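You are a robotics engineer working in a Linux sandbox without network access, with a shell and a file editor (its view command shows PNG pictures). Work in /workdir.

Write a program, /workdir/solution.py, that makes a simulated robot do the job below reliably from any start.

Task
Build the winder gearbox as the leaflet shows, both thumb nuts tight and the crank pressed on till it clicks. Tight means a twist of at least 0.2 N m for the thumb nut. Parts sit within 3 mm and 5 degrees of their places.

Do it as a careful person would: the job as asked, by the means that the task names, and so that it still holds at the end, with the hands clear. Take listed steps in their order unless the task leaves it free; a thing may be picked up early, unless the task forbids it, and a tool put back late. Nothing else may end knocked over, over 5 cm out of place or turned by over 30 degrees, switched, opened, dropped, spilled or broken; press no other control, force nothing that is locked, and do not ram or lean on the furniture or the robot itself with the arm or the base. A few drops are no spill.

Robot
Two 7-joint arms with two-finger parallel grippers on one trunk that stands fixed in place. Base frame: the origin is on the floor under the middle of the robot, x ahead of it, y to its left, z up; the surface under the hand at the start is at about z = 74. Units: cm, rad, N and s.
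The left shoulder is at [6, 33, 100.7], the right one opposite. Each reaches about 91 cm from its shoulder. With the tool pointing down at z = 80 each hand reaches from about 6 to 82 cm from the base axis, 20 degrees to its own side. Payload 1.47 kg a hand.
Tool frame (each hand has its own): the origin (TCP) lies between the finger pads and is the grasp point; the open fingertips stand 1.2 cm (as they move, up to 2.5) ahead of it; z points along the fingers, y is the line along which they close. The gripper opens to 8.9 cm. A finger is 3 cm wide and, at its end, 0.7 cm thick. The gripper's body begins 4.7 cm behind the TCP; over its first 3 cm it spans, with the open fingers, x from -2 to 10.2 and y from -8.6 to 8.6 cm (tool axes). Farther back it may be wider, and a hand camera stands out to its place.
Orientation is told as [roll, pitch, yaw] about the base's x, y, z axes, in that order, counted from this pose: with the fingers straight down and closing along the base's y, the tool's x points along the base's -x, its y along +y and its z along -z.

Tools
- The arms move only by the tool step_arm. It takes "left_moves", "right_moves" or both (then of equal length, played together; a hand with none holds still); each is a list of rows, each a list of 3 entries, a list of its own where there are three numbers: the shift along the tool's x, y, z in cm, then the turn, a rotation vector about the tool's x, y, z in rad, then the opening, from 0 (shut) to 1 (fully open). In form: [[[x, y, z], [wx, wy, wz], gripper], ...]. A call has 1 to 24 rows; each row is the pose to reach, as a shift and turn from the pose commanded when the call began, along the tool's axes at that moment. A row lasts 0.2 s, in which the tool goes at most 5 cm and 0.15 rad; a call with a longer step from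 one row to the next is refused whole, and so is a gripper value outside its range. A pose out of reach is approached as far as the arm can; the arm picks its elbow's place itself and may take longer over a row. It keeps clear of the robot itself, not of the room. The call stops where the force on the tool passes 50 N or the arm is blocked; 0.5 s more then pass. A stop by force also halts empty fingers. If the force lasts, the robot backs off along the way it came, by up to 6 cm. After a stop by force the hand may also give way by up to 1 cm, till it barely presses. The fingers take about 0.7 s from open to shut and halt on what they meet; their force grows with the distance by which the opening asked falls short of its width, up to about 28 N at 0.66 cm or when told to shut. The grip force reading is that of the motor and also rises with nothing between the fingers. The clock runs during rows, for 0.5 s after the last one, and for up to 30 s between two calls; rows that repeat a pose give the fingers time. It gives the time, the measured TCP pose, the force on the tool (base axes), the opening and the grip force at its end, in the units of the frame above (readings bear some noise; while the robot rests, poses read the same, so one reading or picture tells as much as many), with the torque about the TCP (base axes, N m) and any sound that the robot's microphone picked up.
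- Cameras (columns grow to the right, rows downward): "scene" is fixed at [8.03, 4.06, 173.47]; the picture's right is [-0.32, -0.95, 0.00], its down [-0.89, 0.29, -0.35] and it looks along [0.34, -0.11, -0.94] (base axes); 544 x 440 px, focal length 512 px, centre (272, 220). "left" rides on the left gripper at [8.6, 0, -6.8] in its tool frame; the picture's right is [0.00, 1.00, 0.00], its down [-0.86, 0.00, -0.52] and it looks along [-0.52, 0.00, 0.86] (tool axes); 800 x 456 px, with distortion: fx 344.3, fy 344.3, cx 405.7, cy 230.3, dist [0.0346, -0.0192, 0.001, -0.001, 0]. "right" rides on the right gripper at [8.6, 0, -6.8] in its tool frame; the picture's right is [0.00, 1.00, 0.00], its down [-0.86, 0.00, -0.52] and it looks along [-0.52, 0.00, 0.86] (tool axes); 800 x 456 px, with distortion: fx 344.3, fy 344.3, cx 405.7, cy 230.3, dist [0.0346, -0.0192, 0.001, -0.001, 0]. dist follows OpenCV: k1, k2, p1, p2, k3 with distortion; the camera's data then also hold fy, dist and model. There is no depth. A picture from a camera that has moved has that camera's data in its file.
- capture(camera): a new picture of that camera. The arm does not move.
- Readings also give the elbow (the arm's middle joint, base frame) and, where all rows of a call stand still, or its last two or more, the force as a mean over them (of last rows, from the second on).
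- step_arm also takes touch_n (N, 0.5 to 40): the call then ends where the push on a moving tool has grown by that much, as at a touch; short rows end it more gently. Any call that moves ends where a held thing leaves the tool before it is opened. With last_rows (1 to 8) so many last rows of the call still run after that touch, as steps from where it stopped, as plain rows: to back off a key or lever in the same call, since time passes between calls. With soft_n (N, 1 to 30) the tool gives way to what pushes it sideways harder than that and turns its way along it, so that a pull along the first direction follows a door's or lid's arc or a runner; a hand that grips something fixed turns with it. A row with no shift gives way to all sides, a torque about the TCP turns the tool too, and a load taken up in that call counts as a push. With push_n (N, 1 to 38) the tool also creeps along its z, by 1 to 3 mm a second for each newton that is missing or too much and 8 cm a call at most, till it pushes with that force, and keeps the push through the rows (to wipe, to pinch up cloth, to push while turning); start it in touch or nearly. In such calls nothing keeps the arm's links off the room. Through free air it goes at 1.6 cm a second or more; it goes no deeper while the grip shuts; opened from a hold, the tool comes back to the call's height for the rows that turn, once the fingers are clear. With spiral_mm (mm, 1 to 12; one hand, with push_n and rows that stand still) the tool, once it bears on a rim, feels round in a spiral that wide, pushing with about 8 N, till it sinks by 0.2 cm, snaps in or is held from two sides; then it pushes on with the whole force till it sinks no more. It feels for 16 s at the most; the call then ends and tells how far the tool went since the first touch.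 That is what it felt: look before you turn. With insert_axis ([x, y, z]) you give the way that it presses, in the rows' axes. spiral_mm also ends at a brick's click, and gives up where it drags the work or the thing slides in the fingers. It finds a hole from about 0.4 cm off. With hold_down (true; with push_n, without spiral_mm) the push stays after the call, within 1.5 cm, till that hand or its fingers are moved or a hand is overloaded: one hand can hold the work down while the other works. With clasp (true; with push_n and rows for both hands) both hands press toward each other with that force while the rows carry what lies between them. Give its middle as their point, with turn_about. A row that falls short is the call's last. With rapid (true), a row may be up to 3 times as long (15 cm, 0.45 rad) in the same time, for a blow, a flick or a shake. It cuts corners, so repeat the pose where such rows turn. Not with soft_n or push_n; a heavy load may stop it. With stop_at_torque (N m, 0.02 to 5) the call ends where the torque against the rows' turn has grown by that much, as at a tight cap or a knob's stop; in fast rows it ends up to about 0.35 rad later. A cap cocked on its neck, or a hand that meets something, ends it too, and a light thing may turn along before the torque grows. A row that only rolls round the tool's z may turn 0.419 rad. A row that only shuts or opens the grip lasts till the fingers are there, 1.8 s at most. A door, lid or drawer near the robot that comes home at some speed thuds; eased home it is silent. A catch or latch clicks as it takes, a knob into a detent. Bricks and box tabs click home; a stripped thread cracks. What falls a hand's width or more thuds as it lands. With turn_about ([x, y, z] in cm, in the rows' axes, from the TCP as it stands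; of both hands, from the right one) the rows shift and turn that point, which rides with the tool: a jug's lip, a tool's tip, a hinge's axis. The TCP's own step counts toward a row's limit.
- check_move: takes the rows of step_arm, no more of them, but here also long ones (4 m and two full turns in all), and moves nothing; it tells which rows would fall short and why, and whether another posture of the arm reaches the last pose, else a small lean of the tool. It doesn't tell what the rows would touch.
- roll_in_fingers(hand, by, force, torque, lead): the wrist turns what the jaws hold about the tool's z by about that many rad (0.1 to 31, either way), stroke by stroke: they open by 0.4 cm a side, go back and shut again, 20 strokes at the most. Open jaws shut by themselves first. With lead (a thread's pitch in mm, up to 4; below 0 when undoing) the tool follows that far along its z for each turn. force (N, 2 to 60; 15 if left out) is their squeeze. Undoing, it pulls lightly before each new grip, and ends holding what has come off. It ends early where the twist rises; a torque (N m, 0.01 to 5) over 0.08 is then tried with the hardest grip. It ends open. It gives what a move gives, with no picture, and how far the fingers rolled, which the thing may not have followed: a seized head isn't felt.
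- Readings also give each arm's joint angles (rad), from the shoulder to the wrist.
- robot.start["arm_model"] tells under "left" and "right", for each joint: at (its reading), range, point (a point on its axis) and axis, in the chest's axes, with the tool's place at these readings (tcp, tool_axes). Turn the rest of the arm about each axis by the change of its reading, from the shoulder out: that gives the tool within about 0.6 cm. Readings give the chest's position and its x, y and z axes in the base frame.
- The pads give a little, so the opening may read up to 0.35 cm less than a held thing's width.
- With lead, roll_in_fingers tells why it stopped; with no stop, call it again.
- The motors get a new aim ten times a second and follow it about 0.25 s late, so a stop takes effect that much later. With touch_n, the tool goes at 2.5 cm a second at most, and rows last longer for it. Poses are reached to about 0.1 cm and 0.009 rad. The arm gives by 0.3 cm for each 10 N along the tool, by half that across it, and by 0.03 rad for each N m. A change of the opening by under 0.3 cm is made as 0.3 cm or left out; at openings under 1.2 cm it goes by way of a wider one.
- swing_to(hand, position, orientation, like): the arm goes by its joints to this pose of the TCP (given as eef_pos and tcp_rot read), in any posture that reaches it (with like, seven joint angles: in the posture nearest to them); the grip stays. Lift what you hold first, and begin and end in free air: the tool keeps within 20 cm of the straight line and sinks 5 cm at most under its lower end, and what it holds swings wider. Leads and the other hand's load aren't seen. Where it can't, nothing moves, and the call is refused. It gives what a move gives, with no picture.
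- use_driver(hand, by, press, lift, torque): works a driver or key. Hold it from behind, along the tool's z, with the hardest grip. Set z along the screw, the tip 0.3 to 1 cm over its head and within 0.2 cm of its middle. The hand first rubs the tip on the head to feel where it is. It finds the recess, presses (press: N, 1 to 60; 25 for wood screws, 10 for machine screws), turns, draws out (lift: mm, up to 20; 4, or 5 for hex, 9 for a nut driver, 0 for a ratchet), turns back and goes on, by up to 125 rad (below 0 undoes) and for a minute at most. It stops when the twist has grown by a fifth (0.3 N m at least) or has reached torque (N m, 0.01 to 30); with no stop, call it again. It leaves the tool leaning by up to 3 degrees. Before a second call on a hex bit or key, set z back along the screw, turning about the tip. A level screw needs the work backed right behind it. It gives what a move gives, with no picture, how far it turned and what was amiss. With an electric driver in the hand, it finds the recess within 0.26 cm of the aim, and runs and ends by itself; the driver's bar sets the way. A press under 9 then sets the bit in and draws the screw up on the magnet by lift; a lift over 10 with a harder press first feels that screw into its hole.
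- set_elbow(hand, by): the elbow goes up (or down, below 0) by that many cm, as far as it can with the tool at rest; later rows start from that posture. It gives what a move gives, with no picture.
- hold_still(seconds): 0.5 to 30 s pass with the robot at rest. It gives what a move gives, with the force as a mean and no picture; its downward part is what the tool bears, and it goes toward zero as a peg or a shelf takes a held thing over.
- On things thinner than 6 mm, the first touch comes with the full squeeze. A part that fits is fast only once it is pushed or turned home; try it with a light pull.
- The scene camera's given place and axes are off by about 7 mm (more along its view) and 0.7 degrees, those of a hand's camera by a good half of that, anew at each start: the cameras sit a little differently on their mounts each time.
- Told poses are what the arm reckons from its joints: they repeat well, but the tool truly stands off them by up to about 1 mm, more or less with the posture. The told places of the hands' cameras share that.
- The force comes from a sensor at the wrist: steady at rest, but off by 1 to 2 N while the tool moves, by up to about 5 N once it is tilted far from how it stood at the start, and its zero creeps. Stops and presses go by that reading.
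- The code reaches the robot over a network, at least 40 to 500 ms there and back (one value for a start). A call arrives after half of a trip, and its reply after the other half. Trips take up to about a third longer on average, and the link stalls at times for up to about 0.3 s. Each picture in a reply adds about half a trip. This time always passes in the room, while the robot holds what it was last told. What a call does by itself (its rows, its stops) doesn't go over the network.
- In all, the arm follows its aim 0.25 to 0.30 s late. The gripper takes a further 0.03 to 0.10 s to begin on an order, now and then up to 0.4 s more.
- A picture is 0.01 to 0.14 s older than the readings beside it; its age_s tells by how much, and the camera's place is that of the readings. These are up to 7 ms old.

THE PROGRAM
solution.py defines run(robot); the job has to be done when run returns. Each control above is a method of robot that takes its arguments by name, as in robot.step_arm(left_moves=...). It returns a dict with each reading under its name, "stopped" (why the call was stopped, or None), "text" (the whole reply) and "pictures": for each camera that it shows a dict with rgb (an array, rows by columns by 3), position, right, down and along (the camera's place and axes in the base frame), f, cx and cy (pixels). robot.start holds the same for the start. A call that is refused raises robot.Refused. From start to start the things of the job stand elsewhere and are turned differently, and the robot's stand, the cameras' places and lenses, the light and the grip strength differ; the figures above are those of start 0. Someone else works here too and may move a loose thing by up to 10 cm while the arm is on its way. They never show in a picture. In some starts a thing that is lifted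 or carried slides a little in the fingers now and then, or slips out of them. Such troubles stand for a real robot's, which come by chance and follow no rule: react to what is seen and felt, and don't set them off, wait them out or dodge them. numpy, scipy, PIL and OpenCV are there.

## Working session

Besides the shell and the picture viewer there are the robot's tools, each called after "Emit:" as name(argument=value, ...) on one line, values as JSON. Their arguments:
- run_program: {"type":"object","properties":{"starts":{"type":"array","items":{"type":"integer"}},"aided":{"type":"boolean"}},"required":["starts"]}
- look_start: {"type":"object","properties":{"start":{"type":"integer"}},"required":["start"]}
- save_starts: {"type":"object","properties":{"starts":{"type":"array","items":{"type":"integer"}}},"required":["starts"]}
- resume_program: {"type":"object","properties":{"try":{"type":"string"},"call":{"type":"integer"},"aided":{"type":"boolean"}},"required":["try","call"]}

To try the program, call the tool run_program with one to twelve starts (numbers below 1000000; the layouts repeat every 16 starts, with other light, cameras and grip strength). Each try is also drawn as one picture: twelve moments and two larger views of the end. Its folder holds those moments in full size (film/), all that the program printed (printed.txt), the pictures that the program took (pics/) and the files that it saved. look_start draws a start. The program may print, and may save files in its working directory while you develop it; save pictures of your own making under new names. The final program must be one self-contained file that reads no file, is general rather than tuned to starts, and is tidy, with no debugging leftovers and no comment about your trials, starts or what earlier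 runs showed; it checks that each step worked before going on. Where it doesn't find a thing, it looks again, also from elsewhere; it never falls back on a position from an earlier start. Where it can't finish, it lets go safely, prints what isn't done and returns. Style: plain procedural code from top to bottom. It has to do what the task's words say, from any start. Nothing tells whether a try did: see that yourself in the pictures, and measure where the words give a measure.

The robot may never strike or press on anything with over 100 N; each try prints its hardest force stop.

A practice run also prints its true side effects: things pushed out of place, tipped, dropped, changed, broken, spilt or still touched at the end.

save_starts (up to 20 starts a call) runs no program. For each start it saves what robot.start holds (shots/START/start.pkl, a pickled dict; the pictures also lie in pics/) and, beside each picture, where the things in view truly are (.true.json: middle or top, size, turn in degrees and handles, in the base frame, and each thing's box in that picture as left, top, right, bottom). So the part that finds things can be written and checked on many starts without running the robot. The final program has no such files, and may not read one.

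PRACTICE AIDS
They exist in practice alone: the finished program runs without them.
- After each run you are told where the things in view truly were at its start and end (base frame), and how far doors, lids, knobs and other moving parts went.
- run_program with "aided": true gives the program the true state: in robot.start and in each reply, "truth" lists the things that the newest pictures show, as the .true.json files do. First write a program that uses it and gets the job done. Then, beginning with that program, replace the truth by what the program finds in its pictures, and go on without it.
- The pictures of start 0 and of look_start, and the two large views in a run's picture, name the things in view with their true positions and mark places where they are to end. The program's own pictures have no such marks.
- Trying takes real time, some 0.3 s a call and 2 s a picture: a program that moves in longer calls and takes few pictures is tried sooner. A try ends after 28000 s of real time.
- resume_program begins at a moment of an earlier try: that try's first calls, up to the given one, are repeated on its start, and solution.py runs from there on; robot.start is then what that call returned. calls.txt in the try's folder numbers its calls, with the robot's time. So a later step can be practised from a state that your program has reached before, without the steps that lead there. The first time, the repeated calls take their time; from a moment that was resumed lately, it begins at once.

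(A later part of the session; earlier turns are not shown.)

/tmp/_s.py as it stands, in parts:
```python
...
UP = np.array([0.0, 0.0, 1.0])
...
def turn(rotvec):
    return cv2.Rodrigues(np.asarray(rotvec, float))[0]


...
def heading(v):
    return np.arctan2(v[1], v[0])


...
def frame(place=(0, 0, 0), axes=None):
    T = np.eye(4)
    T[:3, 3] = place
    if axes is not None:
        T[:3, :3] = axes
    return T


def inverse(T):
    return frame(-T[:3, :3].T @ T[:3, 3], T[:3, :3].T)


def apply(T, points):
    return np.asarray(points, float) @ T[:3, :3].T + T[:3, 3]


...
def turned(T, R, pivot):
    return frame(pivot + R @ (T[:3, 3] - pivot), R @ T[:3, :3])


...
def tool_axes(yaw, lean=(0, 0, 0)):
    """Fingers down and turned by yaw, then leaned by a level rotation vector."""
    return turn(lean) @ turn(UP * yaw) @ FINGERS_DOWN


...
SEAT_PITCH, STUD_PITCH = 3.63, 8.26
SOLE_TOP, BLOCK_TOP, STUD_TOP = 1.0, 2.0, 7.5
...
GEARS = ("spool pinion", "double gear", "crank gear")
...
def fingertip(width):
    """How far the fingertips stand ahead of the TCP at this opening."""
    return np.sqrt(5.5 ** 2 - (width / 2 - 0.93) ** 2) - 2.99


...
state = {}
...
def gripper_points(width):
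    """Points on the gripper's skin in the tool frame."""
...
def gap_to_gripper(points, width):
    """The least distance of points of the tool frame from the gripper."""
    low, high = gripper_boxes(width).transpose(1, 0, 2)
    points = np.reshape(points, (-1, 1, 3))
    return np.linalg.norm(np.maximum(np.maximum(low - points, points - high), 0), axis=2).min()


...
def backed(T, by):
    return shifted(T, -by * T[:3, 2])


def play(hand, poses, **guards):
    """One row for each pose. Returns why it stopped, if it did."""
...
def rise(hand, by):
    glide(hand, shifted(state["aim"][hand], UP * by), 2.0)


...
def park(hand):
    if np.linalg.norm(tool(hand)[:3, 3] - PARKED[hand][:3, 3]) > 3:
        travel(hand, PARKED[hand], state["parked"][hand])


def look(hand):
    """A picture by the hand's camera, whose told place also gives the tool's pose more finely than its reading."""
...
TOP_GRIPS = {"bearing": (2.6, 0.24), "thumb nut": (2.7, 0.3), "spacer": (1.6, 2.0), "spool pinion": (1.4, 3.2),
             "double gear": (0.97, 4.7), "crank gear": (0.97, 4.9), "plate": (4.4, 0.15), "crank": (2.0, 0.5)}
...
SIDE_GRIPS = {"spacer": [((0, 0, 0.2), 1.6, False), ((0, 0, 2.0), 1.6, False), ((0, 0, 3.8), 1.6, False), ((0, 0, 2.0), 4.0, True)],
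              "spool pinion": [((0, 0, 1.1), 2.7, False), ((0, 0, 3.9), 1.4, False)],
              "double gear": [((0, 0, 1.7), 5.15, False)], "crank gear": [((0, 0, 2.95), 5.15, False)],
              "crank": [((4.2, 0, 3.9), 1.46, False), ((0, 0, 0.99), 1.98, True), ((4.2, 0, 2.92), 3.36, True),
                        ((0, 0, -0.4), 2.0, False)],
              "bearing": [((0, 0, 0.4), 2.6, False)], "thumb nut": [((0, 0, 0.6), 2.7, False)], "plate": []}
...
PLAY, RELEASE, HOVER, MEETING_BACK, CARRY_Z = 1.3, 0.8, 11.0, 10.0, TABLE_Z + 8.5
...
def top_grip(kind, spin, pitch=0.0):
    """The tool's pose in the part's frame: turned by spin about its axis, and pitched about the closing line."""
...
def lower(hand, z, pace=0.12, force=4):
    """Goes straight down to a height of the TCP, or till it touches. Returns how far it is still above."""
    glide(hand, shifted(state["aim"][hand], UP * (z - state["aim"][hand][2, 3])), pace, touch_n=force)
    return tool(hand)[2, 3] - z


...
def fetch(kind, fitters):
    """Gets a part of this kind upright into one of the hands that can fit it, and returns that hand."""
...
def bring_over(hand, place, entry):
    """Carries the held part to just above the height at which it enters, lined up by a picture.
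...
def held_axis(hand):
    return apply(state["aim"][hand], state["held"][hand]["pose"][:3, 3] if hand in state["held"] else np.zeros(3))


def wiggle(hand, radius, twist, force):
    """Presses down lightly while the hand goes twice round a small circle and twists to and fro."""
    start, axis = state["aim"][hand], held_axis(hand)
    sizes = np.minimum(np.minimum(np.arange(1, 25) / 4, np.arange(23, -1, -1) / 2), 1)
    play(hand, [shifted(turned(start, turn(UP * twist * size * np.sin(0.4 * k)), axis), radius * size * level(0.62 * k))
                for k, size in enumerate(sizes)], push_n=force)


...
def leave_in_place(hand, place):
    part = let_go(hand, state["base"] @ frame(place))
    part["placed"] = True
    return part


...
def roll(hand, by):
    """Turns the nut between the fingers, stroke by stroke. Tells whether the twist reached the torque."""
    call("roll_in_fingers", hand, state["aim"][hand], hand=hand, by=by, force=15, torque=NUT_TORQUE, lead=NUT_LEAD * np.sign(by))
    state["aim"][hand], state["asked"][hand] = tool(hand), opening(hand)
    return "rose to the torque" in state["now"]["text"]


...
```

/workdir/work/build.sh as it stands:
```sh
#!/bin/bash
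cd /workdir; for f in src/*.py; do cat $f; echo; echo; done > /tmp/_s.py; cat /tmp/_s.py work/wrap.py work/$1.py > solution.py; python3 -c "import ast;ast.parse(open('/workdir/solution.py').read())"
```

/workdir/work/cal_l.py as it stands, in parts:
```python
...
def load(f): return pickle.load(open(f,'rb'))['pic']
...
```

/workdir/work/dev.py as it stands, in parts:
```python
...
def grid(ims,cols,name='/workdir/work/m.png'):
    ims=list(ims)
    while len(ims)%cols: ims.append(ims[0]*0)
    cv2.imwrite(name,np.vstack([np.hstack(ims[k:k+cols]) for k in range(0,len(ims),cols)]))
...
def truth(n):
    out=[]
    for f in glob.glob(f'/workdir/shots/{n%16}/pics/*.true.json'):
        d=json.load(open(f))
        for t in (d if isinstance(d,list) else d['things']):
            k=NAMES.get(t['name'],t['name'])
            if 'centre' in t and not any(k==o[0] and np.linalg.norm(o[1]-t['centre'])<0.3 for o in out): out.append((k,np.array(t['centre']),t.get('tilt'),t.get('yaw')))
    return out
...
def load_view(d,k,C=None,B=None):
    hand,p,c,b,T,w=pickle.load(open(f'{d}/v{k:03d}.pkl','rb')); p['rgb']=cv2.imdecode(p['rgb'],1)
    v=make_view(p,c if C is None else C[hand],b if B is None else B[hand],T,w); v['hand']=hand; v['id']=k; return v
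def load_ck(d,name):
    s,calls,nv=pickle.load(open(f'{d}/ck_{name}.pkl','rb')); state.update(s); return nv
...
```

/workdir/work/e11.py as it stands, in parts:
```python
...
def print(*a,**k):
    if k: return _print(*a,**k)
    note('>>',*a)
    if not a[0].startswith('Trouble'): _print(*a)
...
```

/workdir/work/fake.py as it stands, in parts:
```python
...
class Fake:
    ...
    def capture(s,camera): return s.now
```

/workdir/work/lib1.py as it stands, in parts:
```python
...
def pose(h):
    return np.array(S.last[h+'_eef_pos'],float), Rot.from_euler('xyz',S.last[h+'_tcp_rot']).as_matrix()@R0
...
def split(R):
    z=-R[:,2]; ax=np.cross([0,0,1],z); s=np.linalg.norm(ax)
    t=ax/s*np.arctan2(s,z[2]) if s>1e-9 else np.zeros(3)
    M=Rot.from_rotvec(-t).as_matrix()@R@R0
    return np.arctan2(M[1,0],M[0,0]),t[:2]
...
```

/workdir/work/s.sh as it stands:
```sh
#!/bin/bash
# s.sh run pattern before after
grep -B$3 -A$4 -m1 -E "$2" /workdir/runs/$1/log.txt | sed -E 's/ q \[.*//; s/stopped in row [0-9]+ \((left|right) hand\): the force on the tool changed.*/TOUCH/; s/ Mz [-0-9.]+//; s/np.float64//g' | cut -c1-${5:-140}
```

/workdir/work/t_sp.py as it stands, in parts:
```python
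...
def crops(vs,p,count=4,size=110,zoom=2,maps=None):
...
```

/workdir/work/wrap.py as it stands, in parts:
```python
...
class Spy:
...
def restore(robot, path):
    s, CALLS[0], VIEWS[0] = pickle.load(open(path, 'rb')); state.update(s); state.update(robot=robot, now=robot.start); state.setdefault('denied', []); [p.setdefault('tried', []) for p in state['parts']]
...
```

View /workdir/work/m.png

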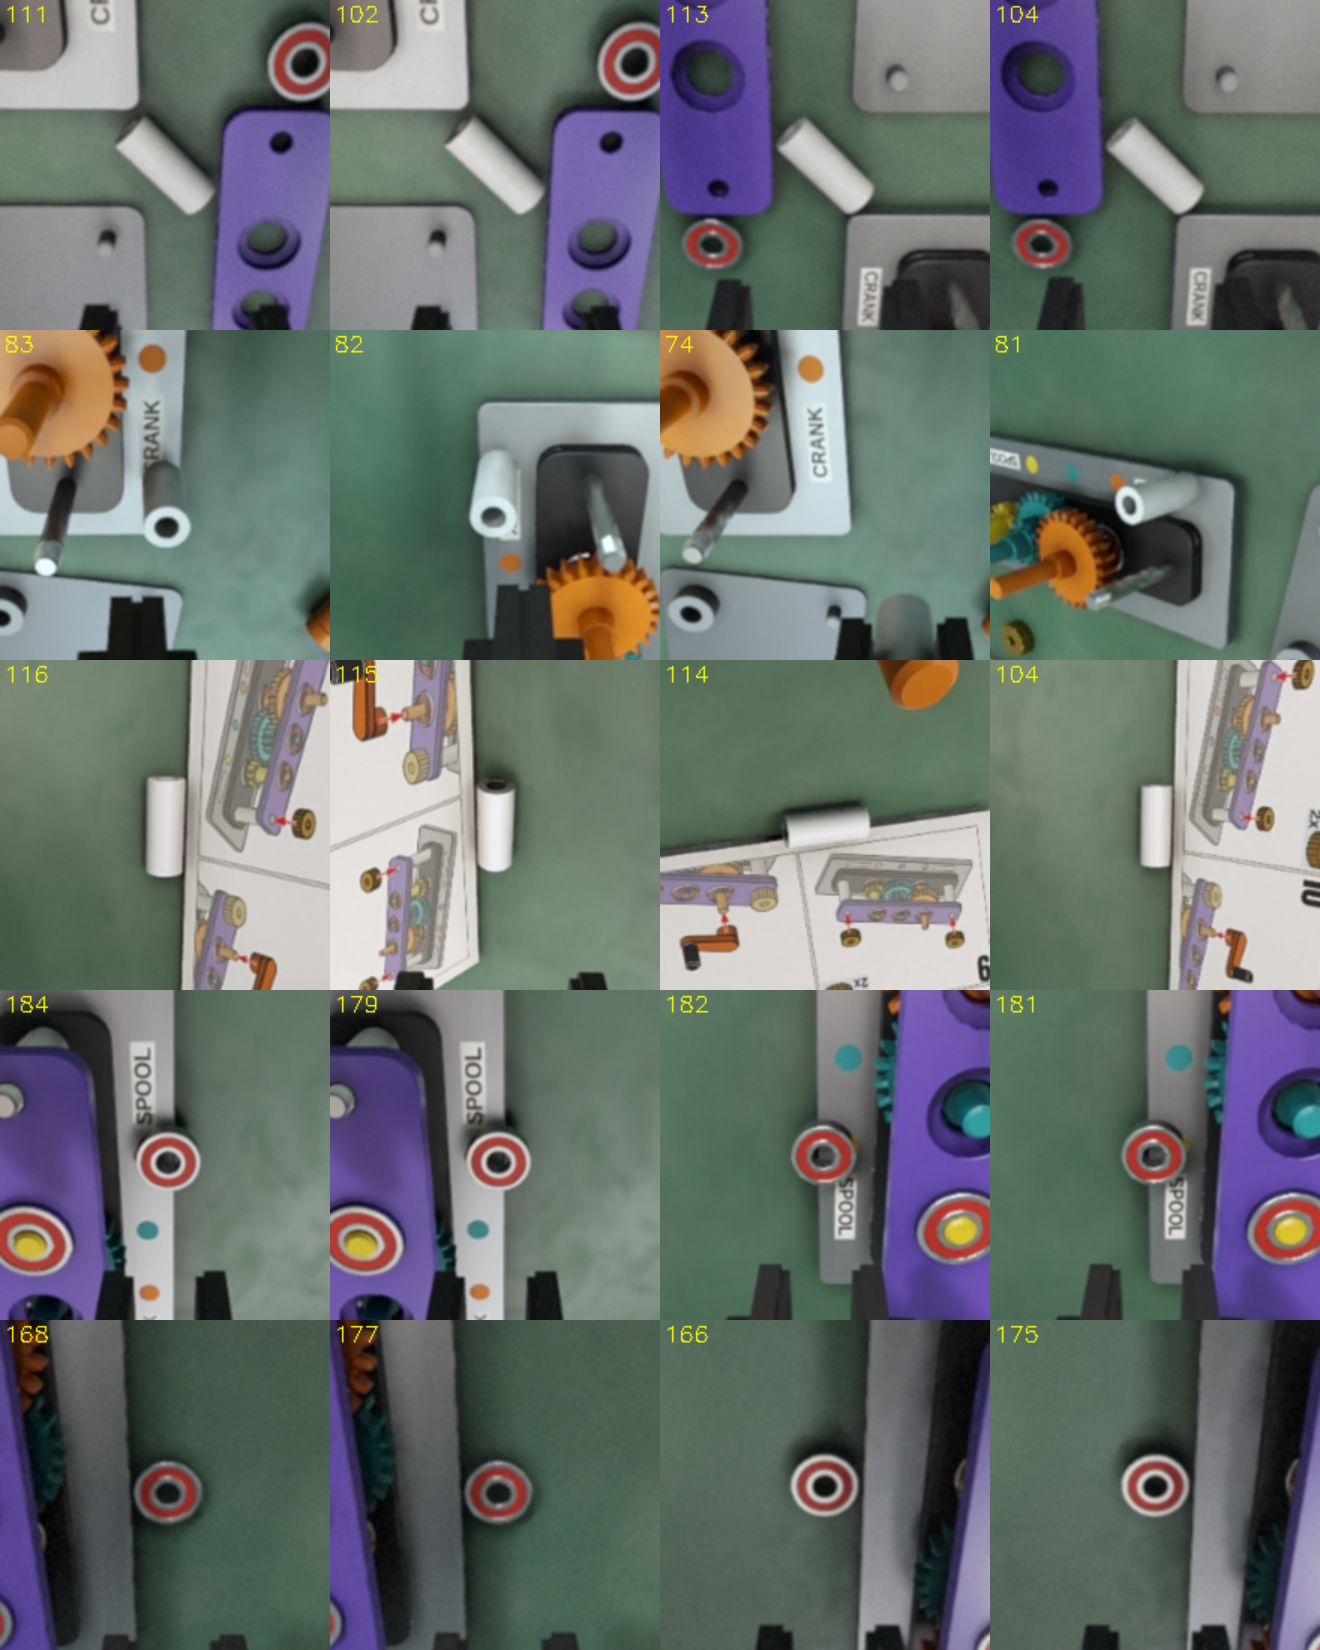

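```bash
cd /workdir; f(){ sed -n "/$2/,\$p" runs/026_start$1/log.txt | grep -E "candidates|PICK|^>>|FIT|DEV|PUT|TOP" | sed -E 's/\[[0-9, ]+\] \[\(/[(/' | cut -c1-160 | head -$3; }; echo == 11; f 11 "CHECKPOINT 2 " 12; echo == 12; f 12 "CHECKPOINT 9 " 12; echo == 14; f 14 "CHECKPOINT 13 " 14;  echo == 7; f 7 "CHECKPOINT 10 " 6; echo == 9; f 9 "CHECKPOINT 11 " 6; work/s.sh 026_start14 "missed its stud" 16 1 150
```

```text
== 11
PICK bearing [ 69.723 -28.25   74.   ] [-0.  0.  1.] -0.0 right fit (0, 0, 0.24) 2.8 -1.57 [-0. -0.  0.]
FIT bearing [-3.63  0.    1.5 ] right
DEV DROP bearing [61.72 -3.46 87.29]
>> Trouble: the bearing has slipped out of the fingers.
   candidates bearing [(0.85, 61.7, -3.6, 76.8, 1.0), (0.34, 63.5, -8.2, 80.1, 0.98), (0.28, 63.4, -5.5, 79.4, 0.97)]
PICK bearing [ 64.285 -31.445  74.   ] [-0.  0.  1.] -0.0 right fit (0, 0, 0.24) 2.7 -1.57 [-0. -0.  0.]
FIT bearing [-3.63  0.    1.5 ] right
>> Trouble: the bearing does not go in.
FIT bearing [-3.63  0.    1.5 ] right
>> Trouble: the bearing does not go in.
FIT bearing [-3.63  0.    1.5 ] right
>> Trouble: the bearing does not go in.
== 12
PICK bearing [ 52.961 -35.167  74.   ] [0. 0. 1.] -0.0 right fit (0, 0, 0.24) 2.3 1.57 [-0.  0.  0.]
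FIT bearing [3.63 0.   6.4 ] right
DEV DROP bearing [ 61.85 -10.63  87.08]
>> Trouble: the bearing has slipped out of the fingers.
   candidates bearing [(0.91, 61.6, -10.5, 81.7, 1.0), (0.42, 57.4, 34.3, 74.8, 1.0), (0.36, 63.4, -3.2, 81.0, 0.7)]
PICK bearing [ 63.984 -19.521  74.   ] [-0. -0.  1.] -0.0 right put down (0, 0, 0.24) 24.0 1.57 [ 0.6 -0.   0. ]
PUT DOWN
PICK bearing [44.  0. 74.] [0. 0. 1.] 1.047 right fit (0, 0, 0.24) 2.4 2.36 [0. 0. 0.]
FIT bearing [3.63 0.   6.4 ] right
>> Trouble: the bearing does not go in.
FIT bearing [3.63 0.   6.4 ] right
>> Trouble: the bearing does not go in.
== 14
PICK thumb nut [ 34.453 -35.338  74.   ] [0. 0. 1.] 0.407 right fit (0, 0, 0.3) 1.9 1.45 [-0.  0.  0.]
FIT thumb nut [-8.26  0.    6.9 ] right
DEV DROP thumb nut [ 45.77 -11.86  87.74]
>> Trouble: the thumb nut has slipped out of the fingers.
   candidates thumb nut [(0.84, 45.8, -8.1, 75.2, 1.0), (0.76, 45.8, -8.1, 75.2, 1.0)]
PICK thumb nut [45.76  -8.139 74.   ] [0. 0. 1.] 0.158 right fit (0, 0, 0.3) 2.9 3.04 [-0.  0.  0.]
FIT thumb nut [-8.26  0.    6.9 ] right
>> Trouble: the thumb nut has missed its stud.
FIT thumb nut [-8.26  0.    6.9 ] right
>> Trouble: the thumb nut has missed its stud.
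FIT thumb nut [-8.26  0.    6.9 ] right
>> Trouble: the thumb nut has missed its stud.
PUT DOWN
PICK thumb nut [35.  3. 74.] [0. 0. 1.] -2.094 left fit (0, 0, 0.3) 2.2 -2.36 [0. 0. 0.]
== 7
   candidates bearing [(0.38, 66.6, -7.2, 79.4, 0.8)]
   candidates bearing [(0.37, 66.6, -8.2, 79.6, 0.72)]
   candidates bearing [(0.33, 66.3, -8.1, 79.9, 0.73)]
   candidates bearing [155, 156, 157] []
   candidates bearing [(0.36, 65.7, -7.8, 80.4, 0.82), (0.32, 69.0, -8.6, 81.1, 0.23)]
   candidates bearing [(0.28, 69.1, -8.6, 81.0, 0.21), (0.26, 66.4, -8.3, 79.7, 0.71)]
== 9
>> Trouble: no bearing is to be had.
   candidates bearing [(0.89, 59.7, -9.7, 74.8, 1.0), (0.83, 59.7, -9.7, 74.8, 1.0), (0.36, 54.8, -6.2, 84.2, 0.39)]
>> Trouble: no bearing is to be had.
   candidates bearing [(0.79, 59.7, -9.7, 74.8, 1.0), (0.69, 59.7, -9.7, 74.8, 1.0), (0.39, 53.5, -3.1, 81.4, 0.21)]
>> Trouble: no bearing is to be had.
   candidates bearing [(0.73, 59.7, -9.8, 74.8, 1.0), (0.43, 59.7, -9.7, 74.8, 1.0), (0.33, 54.6, -9.1, 84.1, 0.95)]
  #574 1054s step r [45.73, -8.14, 76.8] [0.002, 0.0, 3.035] F [0.8, 0.9, -0.2] w 4.0 {'touch_n': 3.5}  
  #575 1055s step r [45.74, -8.14, 76.8] [0.002, 0.0, 3.035] F [0.8, 0.9, -0.3] w 2.72   
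  #576 1056s step r [45.65, -8.17, 85.33] [0.002, 0.0, 3.035] F [0.7, 0.8, -0.7] w 2.72   
FIT thumb nut [-8.26  0.    6.9 ] right
  #577 1059s swin r [46.01, -8.39, 86.29] [0.0, 0.002, -1.627] F [0.8, 0.8, -0.9] w 2.72   
  #578 1062s swin r [46.48, -8.71, 87.21] [0.0, 0.002, 0.002] F [0.7, 0.7, -1.0] w 2.72   
  view 119 right
   held was [0.    0.    2.797] [-0. -0. -1.] -0.263 tool-aim [-0.086  0.018  0.065]
     fit thumb nut 0.97 [0.032 0.006 2.797] [ 0. -0. -1.] -0.575
     fit thumb nut 0.96 [0.026 0.009 2.796] [ 0.008 -0.    -1.   ] -0.575
   held now [0.032 0.006 2.797] [ 0. -0. -1.] -0.575
   base moves [-0.109 -0.074] -0.0093
  #580 1064s step r [53.45, -8.74, 87.2] [0.0, 0.002, 0.0] F [0.8, 0.7, -0.8] w 2.72   
  #581 1066s step r [53.44, -8.75, 84.64] [0.002, 0.002, 0.0] F [0.7, 0.8, -1.0] w 2.72 {'touch_n': 4}  
   goal [53.469 -8.8   83.697]
  #582 1070s step r [53.46, -8.82, 83.69] [0.002, 0.0, 0.0] F [0.7, 0.6, 0.0] w 2.72 {'touch_n': 2.5}  
>> Trouble: the thumb nut has missed its stud.
  #583 1071s step r [53.48, -8.75, 87.25] [0.002, 0.0, 0.0] F [0.7, 0.9, -0.9] w 2.72   
```

```bash
cd /workdir; sed -n '/CHECKPOINT 12 /,/CHECKPOINT 13 /p' runs/026_start14/log.txt | sed -n '/FIT thumb/,$p' | sed -E 's/ q \[.*//; s/stopped in row [0-9]+ \((left|right) hand\): the force on the tool changed.*/TOUCH/; s/ Mz [-0-9.]+//' | tail -16 | cut -c1-260; grep -B3 "missed its stud" runs/026_start14/log.txt | grep -E "goal|2.5\}" | cut -c1-110; python3 - <<'E'
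from PIL import Image
im=Image.open('/workdir/runs/026_start14/film.png'); im.crop((0,600,1280,1000)).resize((1920,600)).save('/workdir/work/m.png')
E
```

```text
  #535 886s step r [53.38, -25.34, 84.18] [0.0, -0.002, -1.574] F [-0.8, 0.8, -0.5] w 2.72 {'touch_n': 2.5} TOUCH
  #536 891s step r [53.38, -25.34, 84.18] [-0.002, -0.002, -1.574] F [0.8, 0.0, 0.4] w 2.72 {'push_n': 3}  
  #537 897s step r [53.33, -25.07, 84.13] [0.0, -0.002, 2.115] F [-0.9, 0.9, 2.8] w 2.72 {'push_n': 4}  
  #538 898s step r [53.28, -25.12, 83.96] [0.002, -0.002, 2.12] F [0.2, 0.7, -0.2] w 4.05   
  #539 899s step r [53.38, -25.16, 83.98] [0.002, -0.002, 2.122] F [0.1, 0.9, -0.1] w 4.05   
  #540 900s step r [53.38, -25.16, 83.98] [0.002, -0.002, 2.122] F [0.2, 0.8, 0.0] w 4.05 {'touch_n': 4}  
  #541 962s roll r [53.28, -25.28, 83.77] [0.016, 0.002, -0.154] F [0.3, 0.7, -0.2] w 4.12 {'by': 31, 'force': 15, 'torque': 0.3, 'lead': np.float64(1.25)}  fingers rolled: 17.977 | strokes: 7
  #542 1006s roll r [53.29, -25.27, 83.75] [-0.004, -0.002, 3.075] F [0.4, 0.6, -0.2] w 4.12 {'by': 31, 'force': 15, 'torque': 0.3, 'lead': np.float64(1.25)} the twist at the wrist rose to the torque asked for fingers rolled: 4.485 | strokes: 5
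  #543 1007s step r [53.23, -25.3, 85.82] [-0.004, 0.0, 3.075] F [0.3, 0.4, -0.2] w 4.12   
  #544 1008s step r [53.23, -25.3, 85.81] [-0.004, -0.002, 3.075] F [0.5, 0.5, -0.3] w 1.2   
  #545 1009s step r [53.43, -25.27, 85.83] [-0.004, -0.002, 3.075] F [0.3, 0.5, -0.3] w 1.2   
  #546 1010s step r [53.42, -25.24, 85.26] [-0.004, -0.002, 3.075] F [0.4, 0.5, -0.4] w 1.2 {'touch_n': 4}  
  #547 1012s step r [53.46, -25.23, 84.6] [-0.002, -0.002, 3.075] F [0.4, 0.6, 0.2] w 1.2 {'touch_n': 3} TOUCH
   TOP off -0.0
  #548 1013s step r [53.41, -25.3, 86.97] [-0.004, 0.0, 3.075] F [0.4, 0.4, -0.3] w 1.2   
CHECKPOINT 13 call 548
   goal [53.469 -8.8   83.697]
  #582 1070s step r [53.46, -8.82, 83.69] [0.002, 0.0, 0.0] F [0.7, 0.6, 0.0] Mz 0.04 w 2.72 {'touch_n': 2.5} 
   goal [53.489 -8.803 83.697]
  #588 1080s step r [53.48, -8.82, 83.68] [0.002, 0.001, -0.009] F [1.0, 0.9, -0.7] Mz 0.03 w 2.72 {'touch_n':
   goal [53.462 -8.8   83.697]
  #594 1091s step r [53.49, -8.82, 83.7] [0.002, 0.001, -0.009] F [0.9, 0.9, -0.4] Mz 0.03 w 2.72 {'touch_n': 
   goal [53.43  -8.861 83.677]
  #620 1134s step l [53.43, -8.85, 83.67] [0.0, 0.0, 2.088] F [0.4, 0.0, 0.3] Mz 0.01 w 2.72 {'touch_n': 2.5} 
   goal [53.444 -8.871 83.677]
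  #626 1144s step l [53.44, -8.86, 83.72] [0.0, 0.0, 2.088] F [0.3, 0.0, -0.2] Mz 0.02 w 2.72 {'touch_n': 2.5}
   goal [53.433 -8.836 83.677]
  #632 1154s step l [53.43, -8.84, 83.69] [0.0, 0.0, 2.088] F [0.5, -0.2, 0.0] Mz 0.02 w 2.72 {'touch_n': 2.5}
   goal [53.432 -8.862 83.717]
  #656 1190s step l [53.42, -8.86, 83.75] [-0.002, 0.003, 2.086] F [0.3, 0.0, -0.2] Mz 0.01 w 2.72 {'touch_n':
   goal [53.453 -8.841 83.717]
  #662 1200s step l [53.44, -8.8, 83.75] [0.002, -0.002, 2.086] F [0.3, 0.0, 0.1] Mz 0.01 w 2.72 {'touch_n': 2
   goal [53.437 -8.854 83.717]
  #668 1210s step l [53.44, -8.83, 83.75] [0.0, 0.002, 2.087] F [0.5, -0.2, 0.0] Mz 0.02 w 2.72 {'touch_n': 2.
   goal [53.503 -8.926 83.662]
  #692 1245s step l [53.5, -8.91, 83.66] [0.0, 0.002, 2.082] F [0.5, 0.0, -0.3] Mz 0.01 w 2.72 {'touch_n': 2.5
   goal [53.478 -8.933 83.661]
  #698 1255s step l [53.5, -8.92, 83.7] [0.0, 0.002, 2.082] F [0.4, 0.0, -0.2] Mz 0.02 w 2.72 {'touch_n': 2.5}
```

View /workdir/work/m.png

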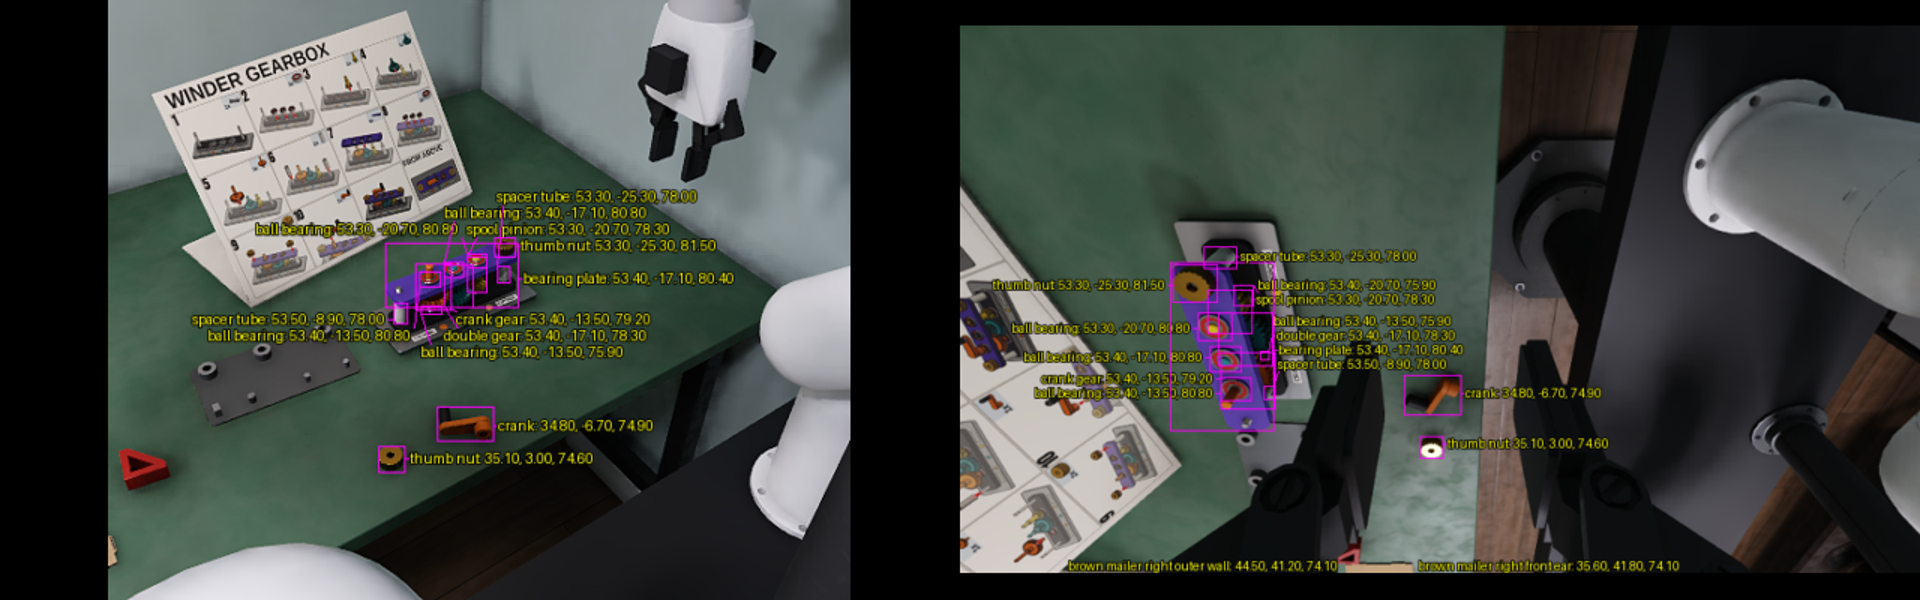

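```bash
cd /workdir; ls runs/026_start14/film | head -20; ls runs/026_start14/pics | tail -3; cat runs/026_start14/printed.txt | tail -5; python3 - <<'E'
exec(open('/workdir/work/dev.py').read())
for n in range(16): print(n,[(t[2]) for t in truth(n) if t[0]=='thumb nut'],[(t[2]) for t in truth(n) if t[0]=='bearing'],[(t[2]) for t in truth(n) if t[0]=='spacer'])
d=json.load(open(glob.glob('/workdir/shots/14/pics/*scene*.true.json')[0]))
print([t for t in (d if isinstance(d,list) else d['things']) if t['name']=='thumb nut'])
E
cat > work/t3.py <<'E'
exec(open('/workdir/work/t_sp.py').read().split("if __name__")[0])
d='/workdir/runs/026_start14'; load_ck(d,'13')
ims=[]
for k,p in ((109,None),(110,None),(111,None),(112,None),(113,None),(117,None),(118,None),(119,None)):
    v=load_view(d,k); p=apply(v['tool'],[0,0,3.0]); ims+=crops([v],p,1,220,2) if 0 else [cv2.resize((v['rgb'][30:300,270:540,::-1].clip(0,1)**0.8*255).astype(np.uint8),(440,440),interpolation=cv2.INTER_CUBIC)]
grid(ims,4)
E
python3 work/t3.py; sed -n '/CHECKPOINT 12 /,$p' runs/026_start14/log.txt | grep -E "view|PICK|FIT|DROP" | head -24 | cut -c1-40 | tr '\n' ' '
```

```text
00_0s.png
01_42s.png
02_100s.png
03_148s.png
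04_205s.png
05_286s.png
06_446s.png
07_617s.png
08_804s.png
09_962s.png
10_1126s.png
11_1273s.png
751_left.png
759_left.json
759_left.png
Not fitted: thumb nut, crank.
0 [0, 0] [0, 0, 0, 0, 0, 0] [0, 0]
1 [0, 0] [0, 0, 0, 0, 0, 0] [0, 0]
2 [0, 0] [0, 0, 0, 0, 0, 0] [0, 0]
3 [0, 0] [0, 0, 0, 0, 0, 0] [0, 0]
4 [0, 0] [0, 0, 0, 0, 0, 0] [0, 0]
5 [0, 0] [0, 0, 0, 0, 0, 0] [0, 0]
6 [0, 0] [0, 0, 0, 0, 0, 0] [0, 0]
7 [0, 0] [0, 0, 0, 0, 0, 0] [0, 0]
8 [0, 0] [0, 0, 0, 0, 0, 0] [0, 0]
9 [0, 0] [0, 0, 0, 0, 0, 0] [0, 0]
10 [0, 0] [0, 0, 0, 0, 0, 0] [0, 0]
11 [0, 0] [0, 0, 0, 0, 0, 0] [0, 0]
12 [0, 0] [0, 0, 0, 0, 0, 0] [0, 0]
13 [0, 0] [0, 0, 0, 0, 0, 0] [0, 0]
14 [0, 0] [0, 0, 0, 0, 0, 0] [0, 0]
15 [0, 0] [0, 0, 0, 0, 0, 0] [0, 0]
[{'name': 'thumb nut', 'centre': [44.5, -30.1, 74.6], 'size': [2.7, 2.7, 1.2], 'yaw': 21.0, 'tilt': 0, 'foot_top_z': [74.0, 75.2], 'box': [330, 218, 345, 233]}, {'name': 'thumb nut', 'centre': [34.5, -35.4, 74.6], 'size': [2.7, 2.7, 1.2], 'yaw': -33.0, 'tilt': 0, 'foot_top_z': [74.0, 75.2], 'box': [386, 238, 403, 253]}]
PICK thumb nut [ 44.384 -30.1    74.   ]   view 104 right   view 105 right FIT thumb nut [8.26 0.   6.9 ] right DEV DROP thumb nut [ 45.9  -26.77  86.75   view 106 right   view 107 right   view 108 right PICK thumb nut [ 45.908 -26.705  74.   ]   view 109 right   view 110 right FIT thumb nut [8.26 0.   6.9 ] right   view 111 right PICK thumb nut [ 34.453 -35.338  74.   ]   view 112 right   view 113 right FIT thumb nut [-8.26  0.    6.9 ] right DEV DROP thumb nut [ 45.77 -11.86  87.74   view 114 right   view 115 right   view 116 right PICK thumb nut [45.76  -8.139 74.   ] [0   view 117 right   view 118 right 
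```

View /workdir/work/m.png

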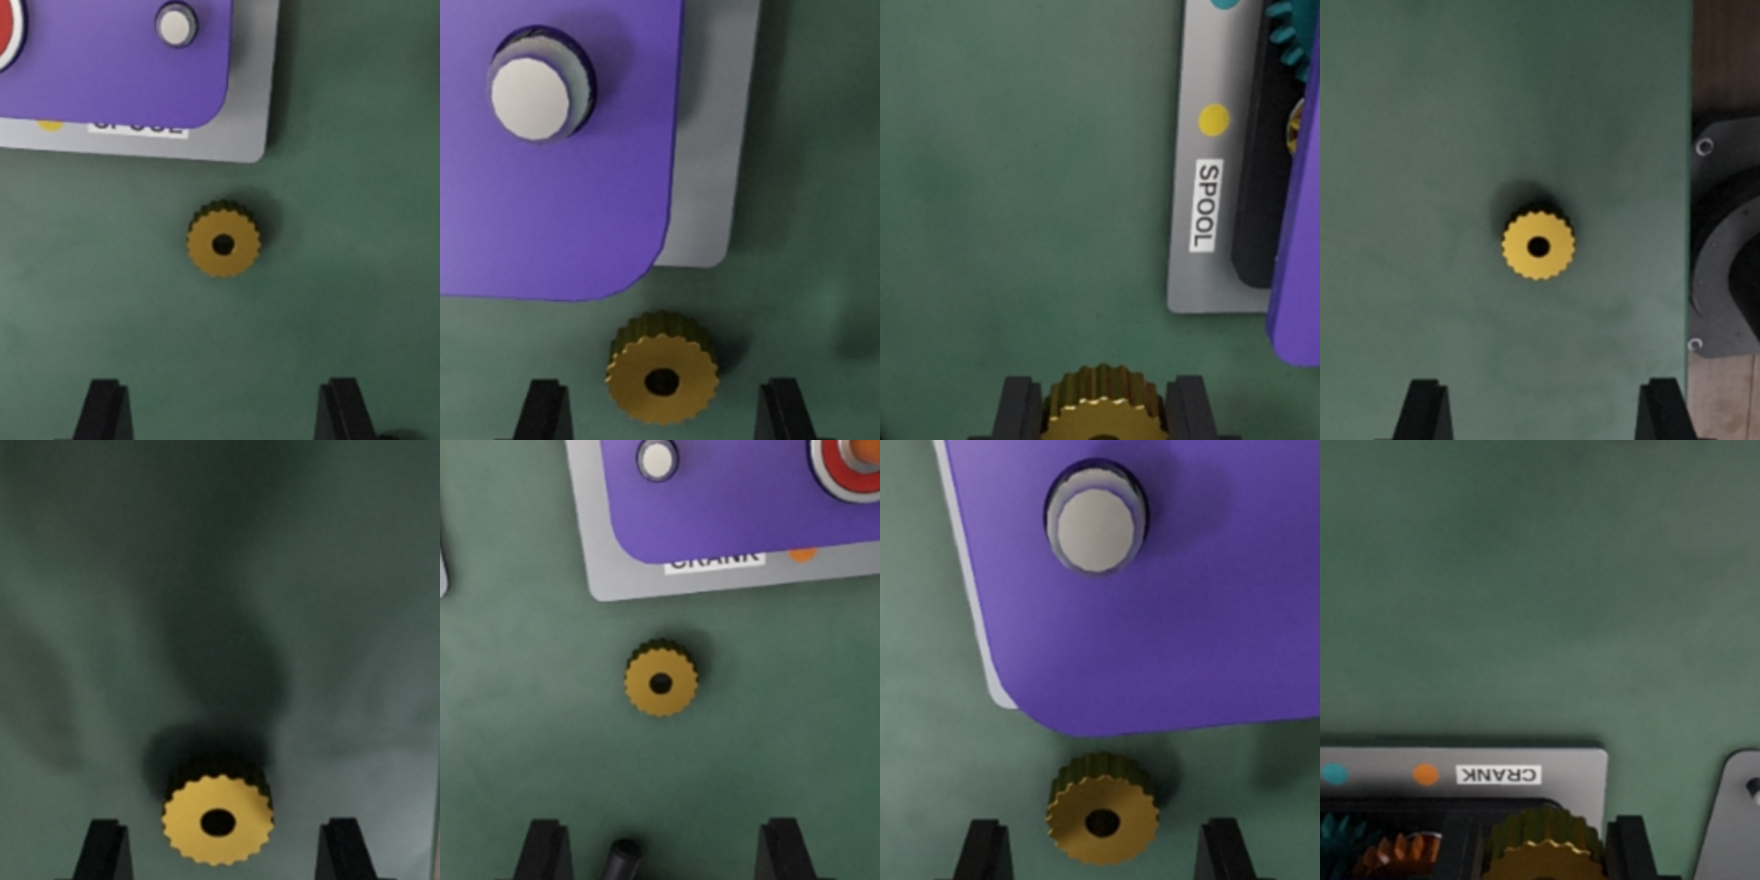

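```bash
cd /workdir; cat > work/e12.py <<'E'
def run(robot):
    robot=Spy(robot); restore(robot,'/workdir/runs/026_start14/ck_end.pkl')
    def tell():
        r=robot.r.capture(camera='scene'); print([(t['centre'],t.get('tilt'),t.get('yaw')) for t in r['truth'] if t['name']=='thumb nut'])
    tell()
    place=np.array([-STUD_PITCH,0,6.9])
    hand=fetch('thumb nut',['left','right']); goal=bring_over(hand,place,STUD_TOP)
    print('low',lower(hand,goal[2,3]-0.4,0.06,2.5))
    wiggle(hand,0.1,0,3)
    start, axis = state["aim"][hand], held_axis(hand)
    play(hand, [turned(start, turn(-UP * 0.108 * k), axis) for k in range(1, 25)], push_n=4)
    part = leave_in_place(hand, place); look(hand)
    print(roll(hand,12),state['now']['text'][-300:]); look(hand)
    rise(hand,8); look(hand); park(hand); tell()
E
work/build.sh e12; grep "CHECKPOINT end" runs/026_start14/log.txt; tail -2 runs/026_start14/calls.txt | cut -c1-150
```

```text
CHECKPOINT end call 709
708 1269.8 s step_arm
709 1272.8 s swing_to
```

Emit:
resume_program(try="026_start14", call=709, aided=true)

```text
start 14: the program ran to its end; ended at 1365 s after 26 calls; force stops 0; side effects: none; picture: runs/027_start14/film.png
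truly, at the start (base frame, cm): crank gear middle [34.9, 20.2, 77.9], turned 19.0 degrees; double gear middle [66.6, 19.0, 77.0], turned 167.0 degrees; spool pinion middle [54.0, 6.8, 77.3], turned -35.0 degrees; ball bearing middle [41.0, -13.7, 74.4], turned -53.0 degrees; ball bearing middle [61.5, -42.9, 74.4], turned -19.0 degrees; ball bearing middle [43.4, -20.3, 74.4], turned 82.0 degrees; ball bearing middle [42.7, -53.9, 74.4], turned -137.0 degrees; ball bearing middle [59.0, -33.6, 74.4], turned 4.0 degrees; ball bearing middle [47.0, -38.5, 74.4], turned 100.0 degrees; bearing plate middle [42.4, 1.9, 74.4], turned -90.0 degrees; spacer tube middle [46.5, 18.1, 76.0], turned 121.0 degrees; spacer tube middle [61.3, -13.1, 76.0], turned 138.0 degrees; thumb nut middle [44.5, -30.1, 74.6], turned 21.0 degrees; thumb nut middle [34.5, -35.4, 74.6], turned -33.0 degrees; crank middle [34.8, -6.7, 74.9], turned 64.0 degrees; gearbox base middle [53.5, -17.0, 77.8], turned -90.0 degrees
truly, at the end (base frame, cm): crank gear middle [53.4, -13.5, 79.2], turned -5.0 degrees; double gear middle [53.4, -17.1, 78.3], turned 161.0 degrees; spool pinion middle [53.3, -20.7, 78.3], turned 123.0 degrees; ball bearing middle [53.3, -20.7, 80.8], turned 173.0 degrees; ball bearing middle [53.4, -20.7, 75.9], turned 165.0 degrees; ball bearing middle [53.4, -13.5, 80.8], turned -106.0 degrees; ball bearing middle [53.4, -13.5, 75.9], turned 7.0 degrees; ball bearing middle [53.4, -17.1, 80.8], turned 179.0 degrees; bearing plate middle [53.4, -17.1, 80.4], turned -91.0 degrees; spacer tube middle [53.5, -8.9, 78.0], turned -71.0 degrees; spacer tube middle [53.3, -25.3, 78.0], turned -133.0 degrees; thumb nut middle [53.3, -25.3, 81.5], turned -139.0 degrees; thumb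 nut middle [53.4, -8.9, 81.5], turned 72.0 degrees; crank middle [34.8, -6.7, 74.9], turned 64.0 degrees; brown mailer right front ear middle [35.6, 41.8, 74.1], turned to -0.0 degrees (shut 90.0, open 0.0); brown mailer right outer wall middle [44.5, 41.2, 74.1], turned to 0.0 degrees (shut 90.0, open 0.0)
truly, parts that move: brown mailer right front ear turns from 90 (shut) to 0 (open) degrees: -0 at the start, -0 to -0 on the way, -0 at the end; brown mailer right outer wall turns from 90 (shut) to 0 (open) degrees: 0 at the start, 0 to 0 on the way, 0 at the end; brown mailer right inner wall turns from 90 (shut) to 0 (open) degrees: 0 at the start, 0 to 0 on the way, 0 at the end
[([53.3, -25.3, 81.5], 0, -139.0), ([35.1, 3.0, 74.6], 180, -70.0)]
low 0.3796946248132258
False  0.12, 0.02]
right_grip_width: 4.05
right_gripper_force: 0.2
right_joint angles: [-0.234, -0.74, 0.166, 2.443, 0.113, 1.433, 1.443]
right_elbow: [-9.31, -28.5, 125.79]
chest position: [-0.0, 0.0, 100.7]
chest axes: [[1.0, 0.0, 0.0], [0.0, 1.0, 0.0], [0.0, 0.0, 1.0]]
fingers rolled: 12.008
strokes: 5
[([53.3, -25.3, 81.5], 0, -139.0), ([53.4, -8.9, 81.5], 180, 72.0)]
```

```bash
cd /workdir; cp -r src work/src_026; cat work/ed.py; cat > work/t3.py <<'E'
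exec(open('/workdir/work/dev.py').read())
def grips_ok(kind,pose,hw):
    width=TOP_GRIPS[kind][0]; out=[]
    for spin in [0.0] if kind == "crank" else heading(pose[1, :2]) + np.pi / 2 + np.arange(4) * np.pi / 2:
        for by0 in (0, 0.2, 0.4, 0.6):
            grip=backed(top_grip(kind, spin), by0)
            if min(gap_to_gripper(apply(pose @ backed(grip, by), gripper_points(width + wide)), hw + more) for by in (0, 1.5) for wide, more in ((PLAY, 0), (0, RELEASE))) > 0.15:
                out.append(by0); break
    return len(out)
for kind in GEARS+('spacer','crank'):
    point,width,_=SIDE_GRIPS[kind][0]
    for half in (0,1):
      for d in (1.1,0.4):
        row=[]
        for tilt in np.arange(-0.9,0.91,0.15):
            T=frame(axes=turn([np.pi/2-tilt,0,0])); axes=tool_axes(heading(T[:3,2])+np.pi*half)
            tl=backed(frame(apply(T,point),axes),fingertip(width)-d); pose=inverse(tl)@T
            row.append(grips_ok(kind,pose,width))
        print(kind,half,d,'top toward camera' if pose[0,2]>0 else 'away',row)
print(np.arange(-0.9,0.91,0.15))
E
python3 work/t3.py
```

```text
def sub(f,a,b):
    f='/workdir/src/'+f; s=open(f).read(); assert s.count(a)==1,(f,a,s.count(a)); open(f,'w').write(s.replace(a,b))
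def between(f,a,b,new):
    f='/workdir/src/'+f; s=open(f).read(); i=s.index(a); j=s.index(b,i) if b else len(s); open(f,'w').write(s[:i]+new+s[j:])
spool pinion 0 1.1 away [4, 4, 4, 4, 4, 4, 4, 4, 4, 2, 0, 0, 0]
spool pinion 0 0.4 away [4, 4, 4, 4, 4, 4, 4, 4, 4, 1, 0, 0, 0]
spool pinion 1 1.1 top toward camera [4, 4, 4, 4, 4, 4, 4, 1, 1, 0, 0, 0, 0]
spool pinion 1 0.4 top toward camera [4, 4, 4, 4, 4, 4, 4, 3, 1, 0, 0, 0, 0]
double gear 0 1.1 away [4, 4, 4, 4, 4, 4, 4, 4, 4, 4, 2, 1, 0]
double gear 0 0.4 away [4, 4, 4, 4, 4, 4, 4, 4, 4, 4, 1, 1, 0]
double gear 1 1.1 top toward camera [4, 4, 4, 4, 4, 4, 4, 2, 1, 0, 0, 0, 0]
double gear 1 0.4 top toward camera [4, 4, 4, 4, 4, 4, 4, 4, 1, 0, 0, 0, 0]
crank gear 0 1.1 away [4, 4, 4, 4, 4, 4, 4, 4, 4, 2, 1, 0, 0]
crank gear 0 0.4 away [4, 4, 4, 4, 4, 4, 4, 4, 4, 4, 1, 0, 0]
crank gear 1 1.1 top toward camera [4, 4, 4, 4, 4, 4, 4, 1, 0, 0, 0, 0, 0]
crank gear 1 0.4 top toward camera [4, 4, 4, 4, 4, 4, 4, 3, 0, 0, 0, 0, 0]
spacer 0 1.1 away [4, 4, 4, 4, 4, 4, 4, 4, 4, 0, 0, 0, 0]
spacer 0 0.4 away [4, 4, 4, 4, 4, 4, 4, 4, 4, 0, 0, 0, 0]
spacer 1 1.1 top toward camera [4, 4, 4, 4, 4, 4, 4, 1, 0, 0, 0, 0, 0]
spacer 1 0.4 top toward camera [4, 4, 4, 4, 4, 4, 4, 3, 0, 0, 0, 0, 0]
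crank 0 1.1 away [1, 1, 1, 1, 1, 1, 1, 0, 0, 0, 0, 0, 0]
crank 0 0.4 away [1, 1, 1, 1, 1, 1, 1, 0, 0, 0, 0, 0, 0]
crank 1 1.1 top toward camera [1, 1, 1, 1, 1, 1, 1, 0, 0, 0, 0, 0, 0]
crank 1 0.4 top toward camera [1, 1, 1, 1, 1, 1, 1, 0, 0, 0, 0, 0, 0]
[-0.9  -0.75 -0.6  -0.45 -0.3  -0.15  0.    0.15  0.3   0.45  0.6   0.75  0.9 ]
```

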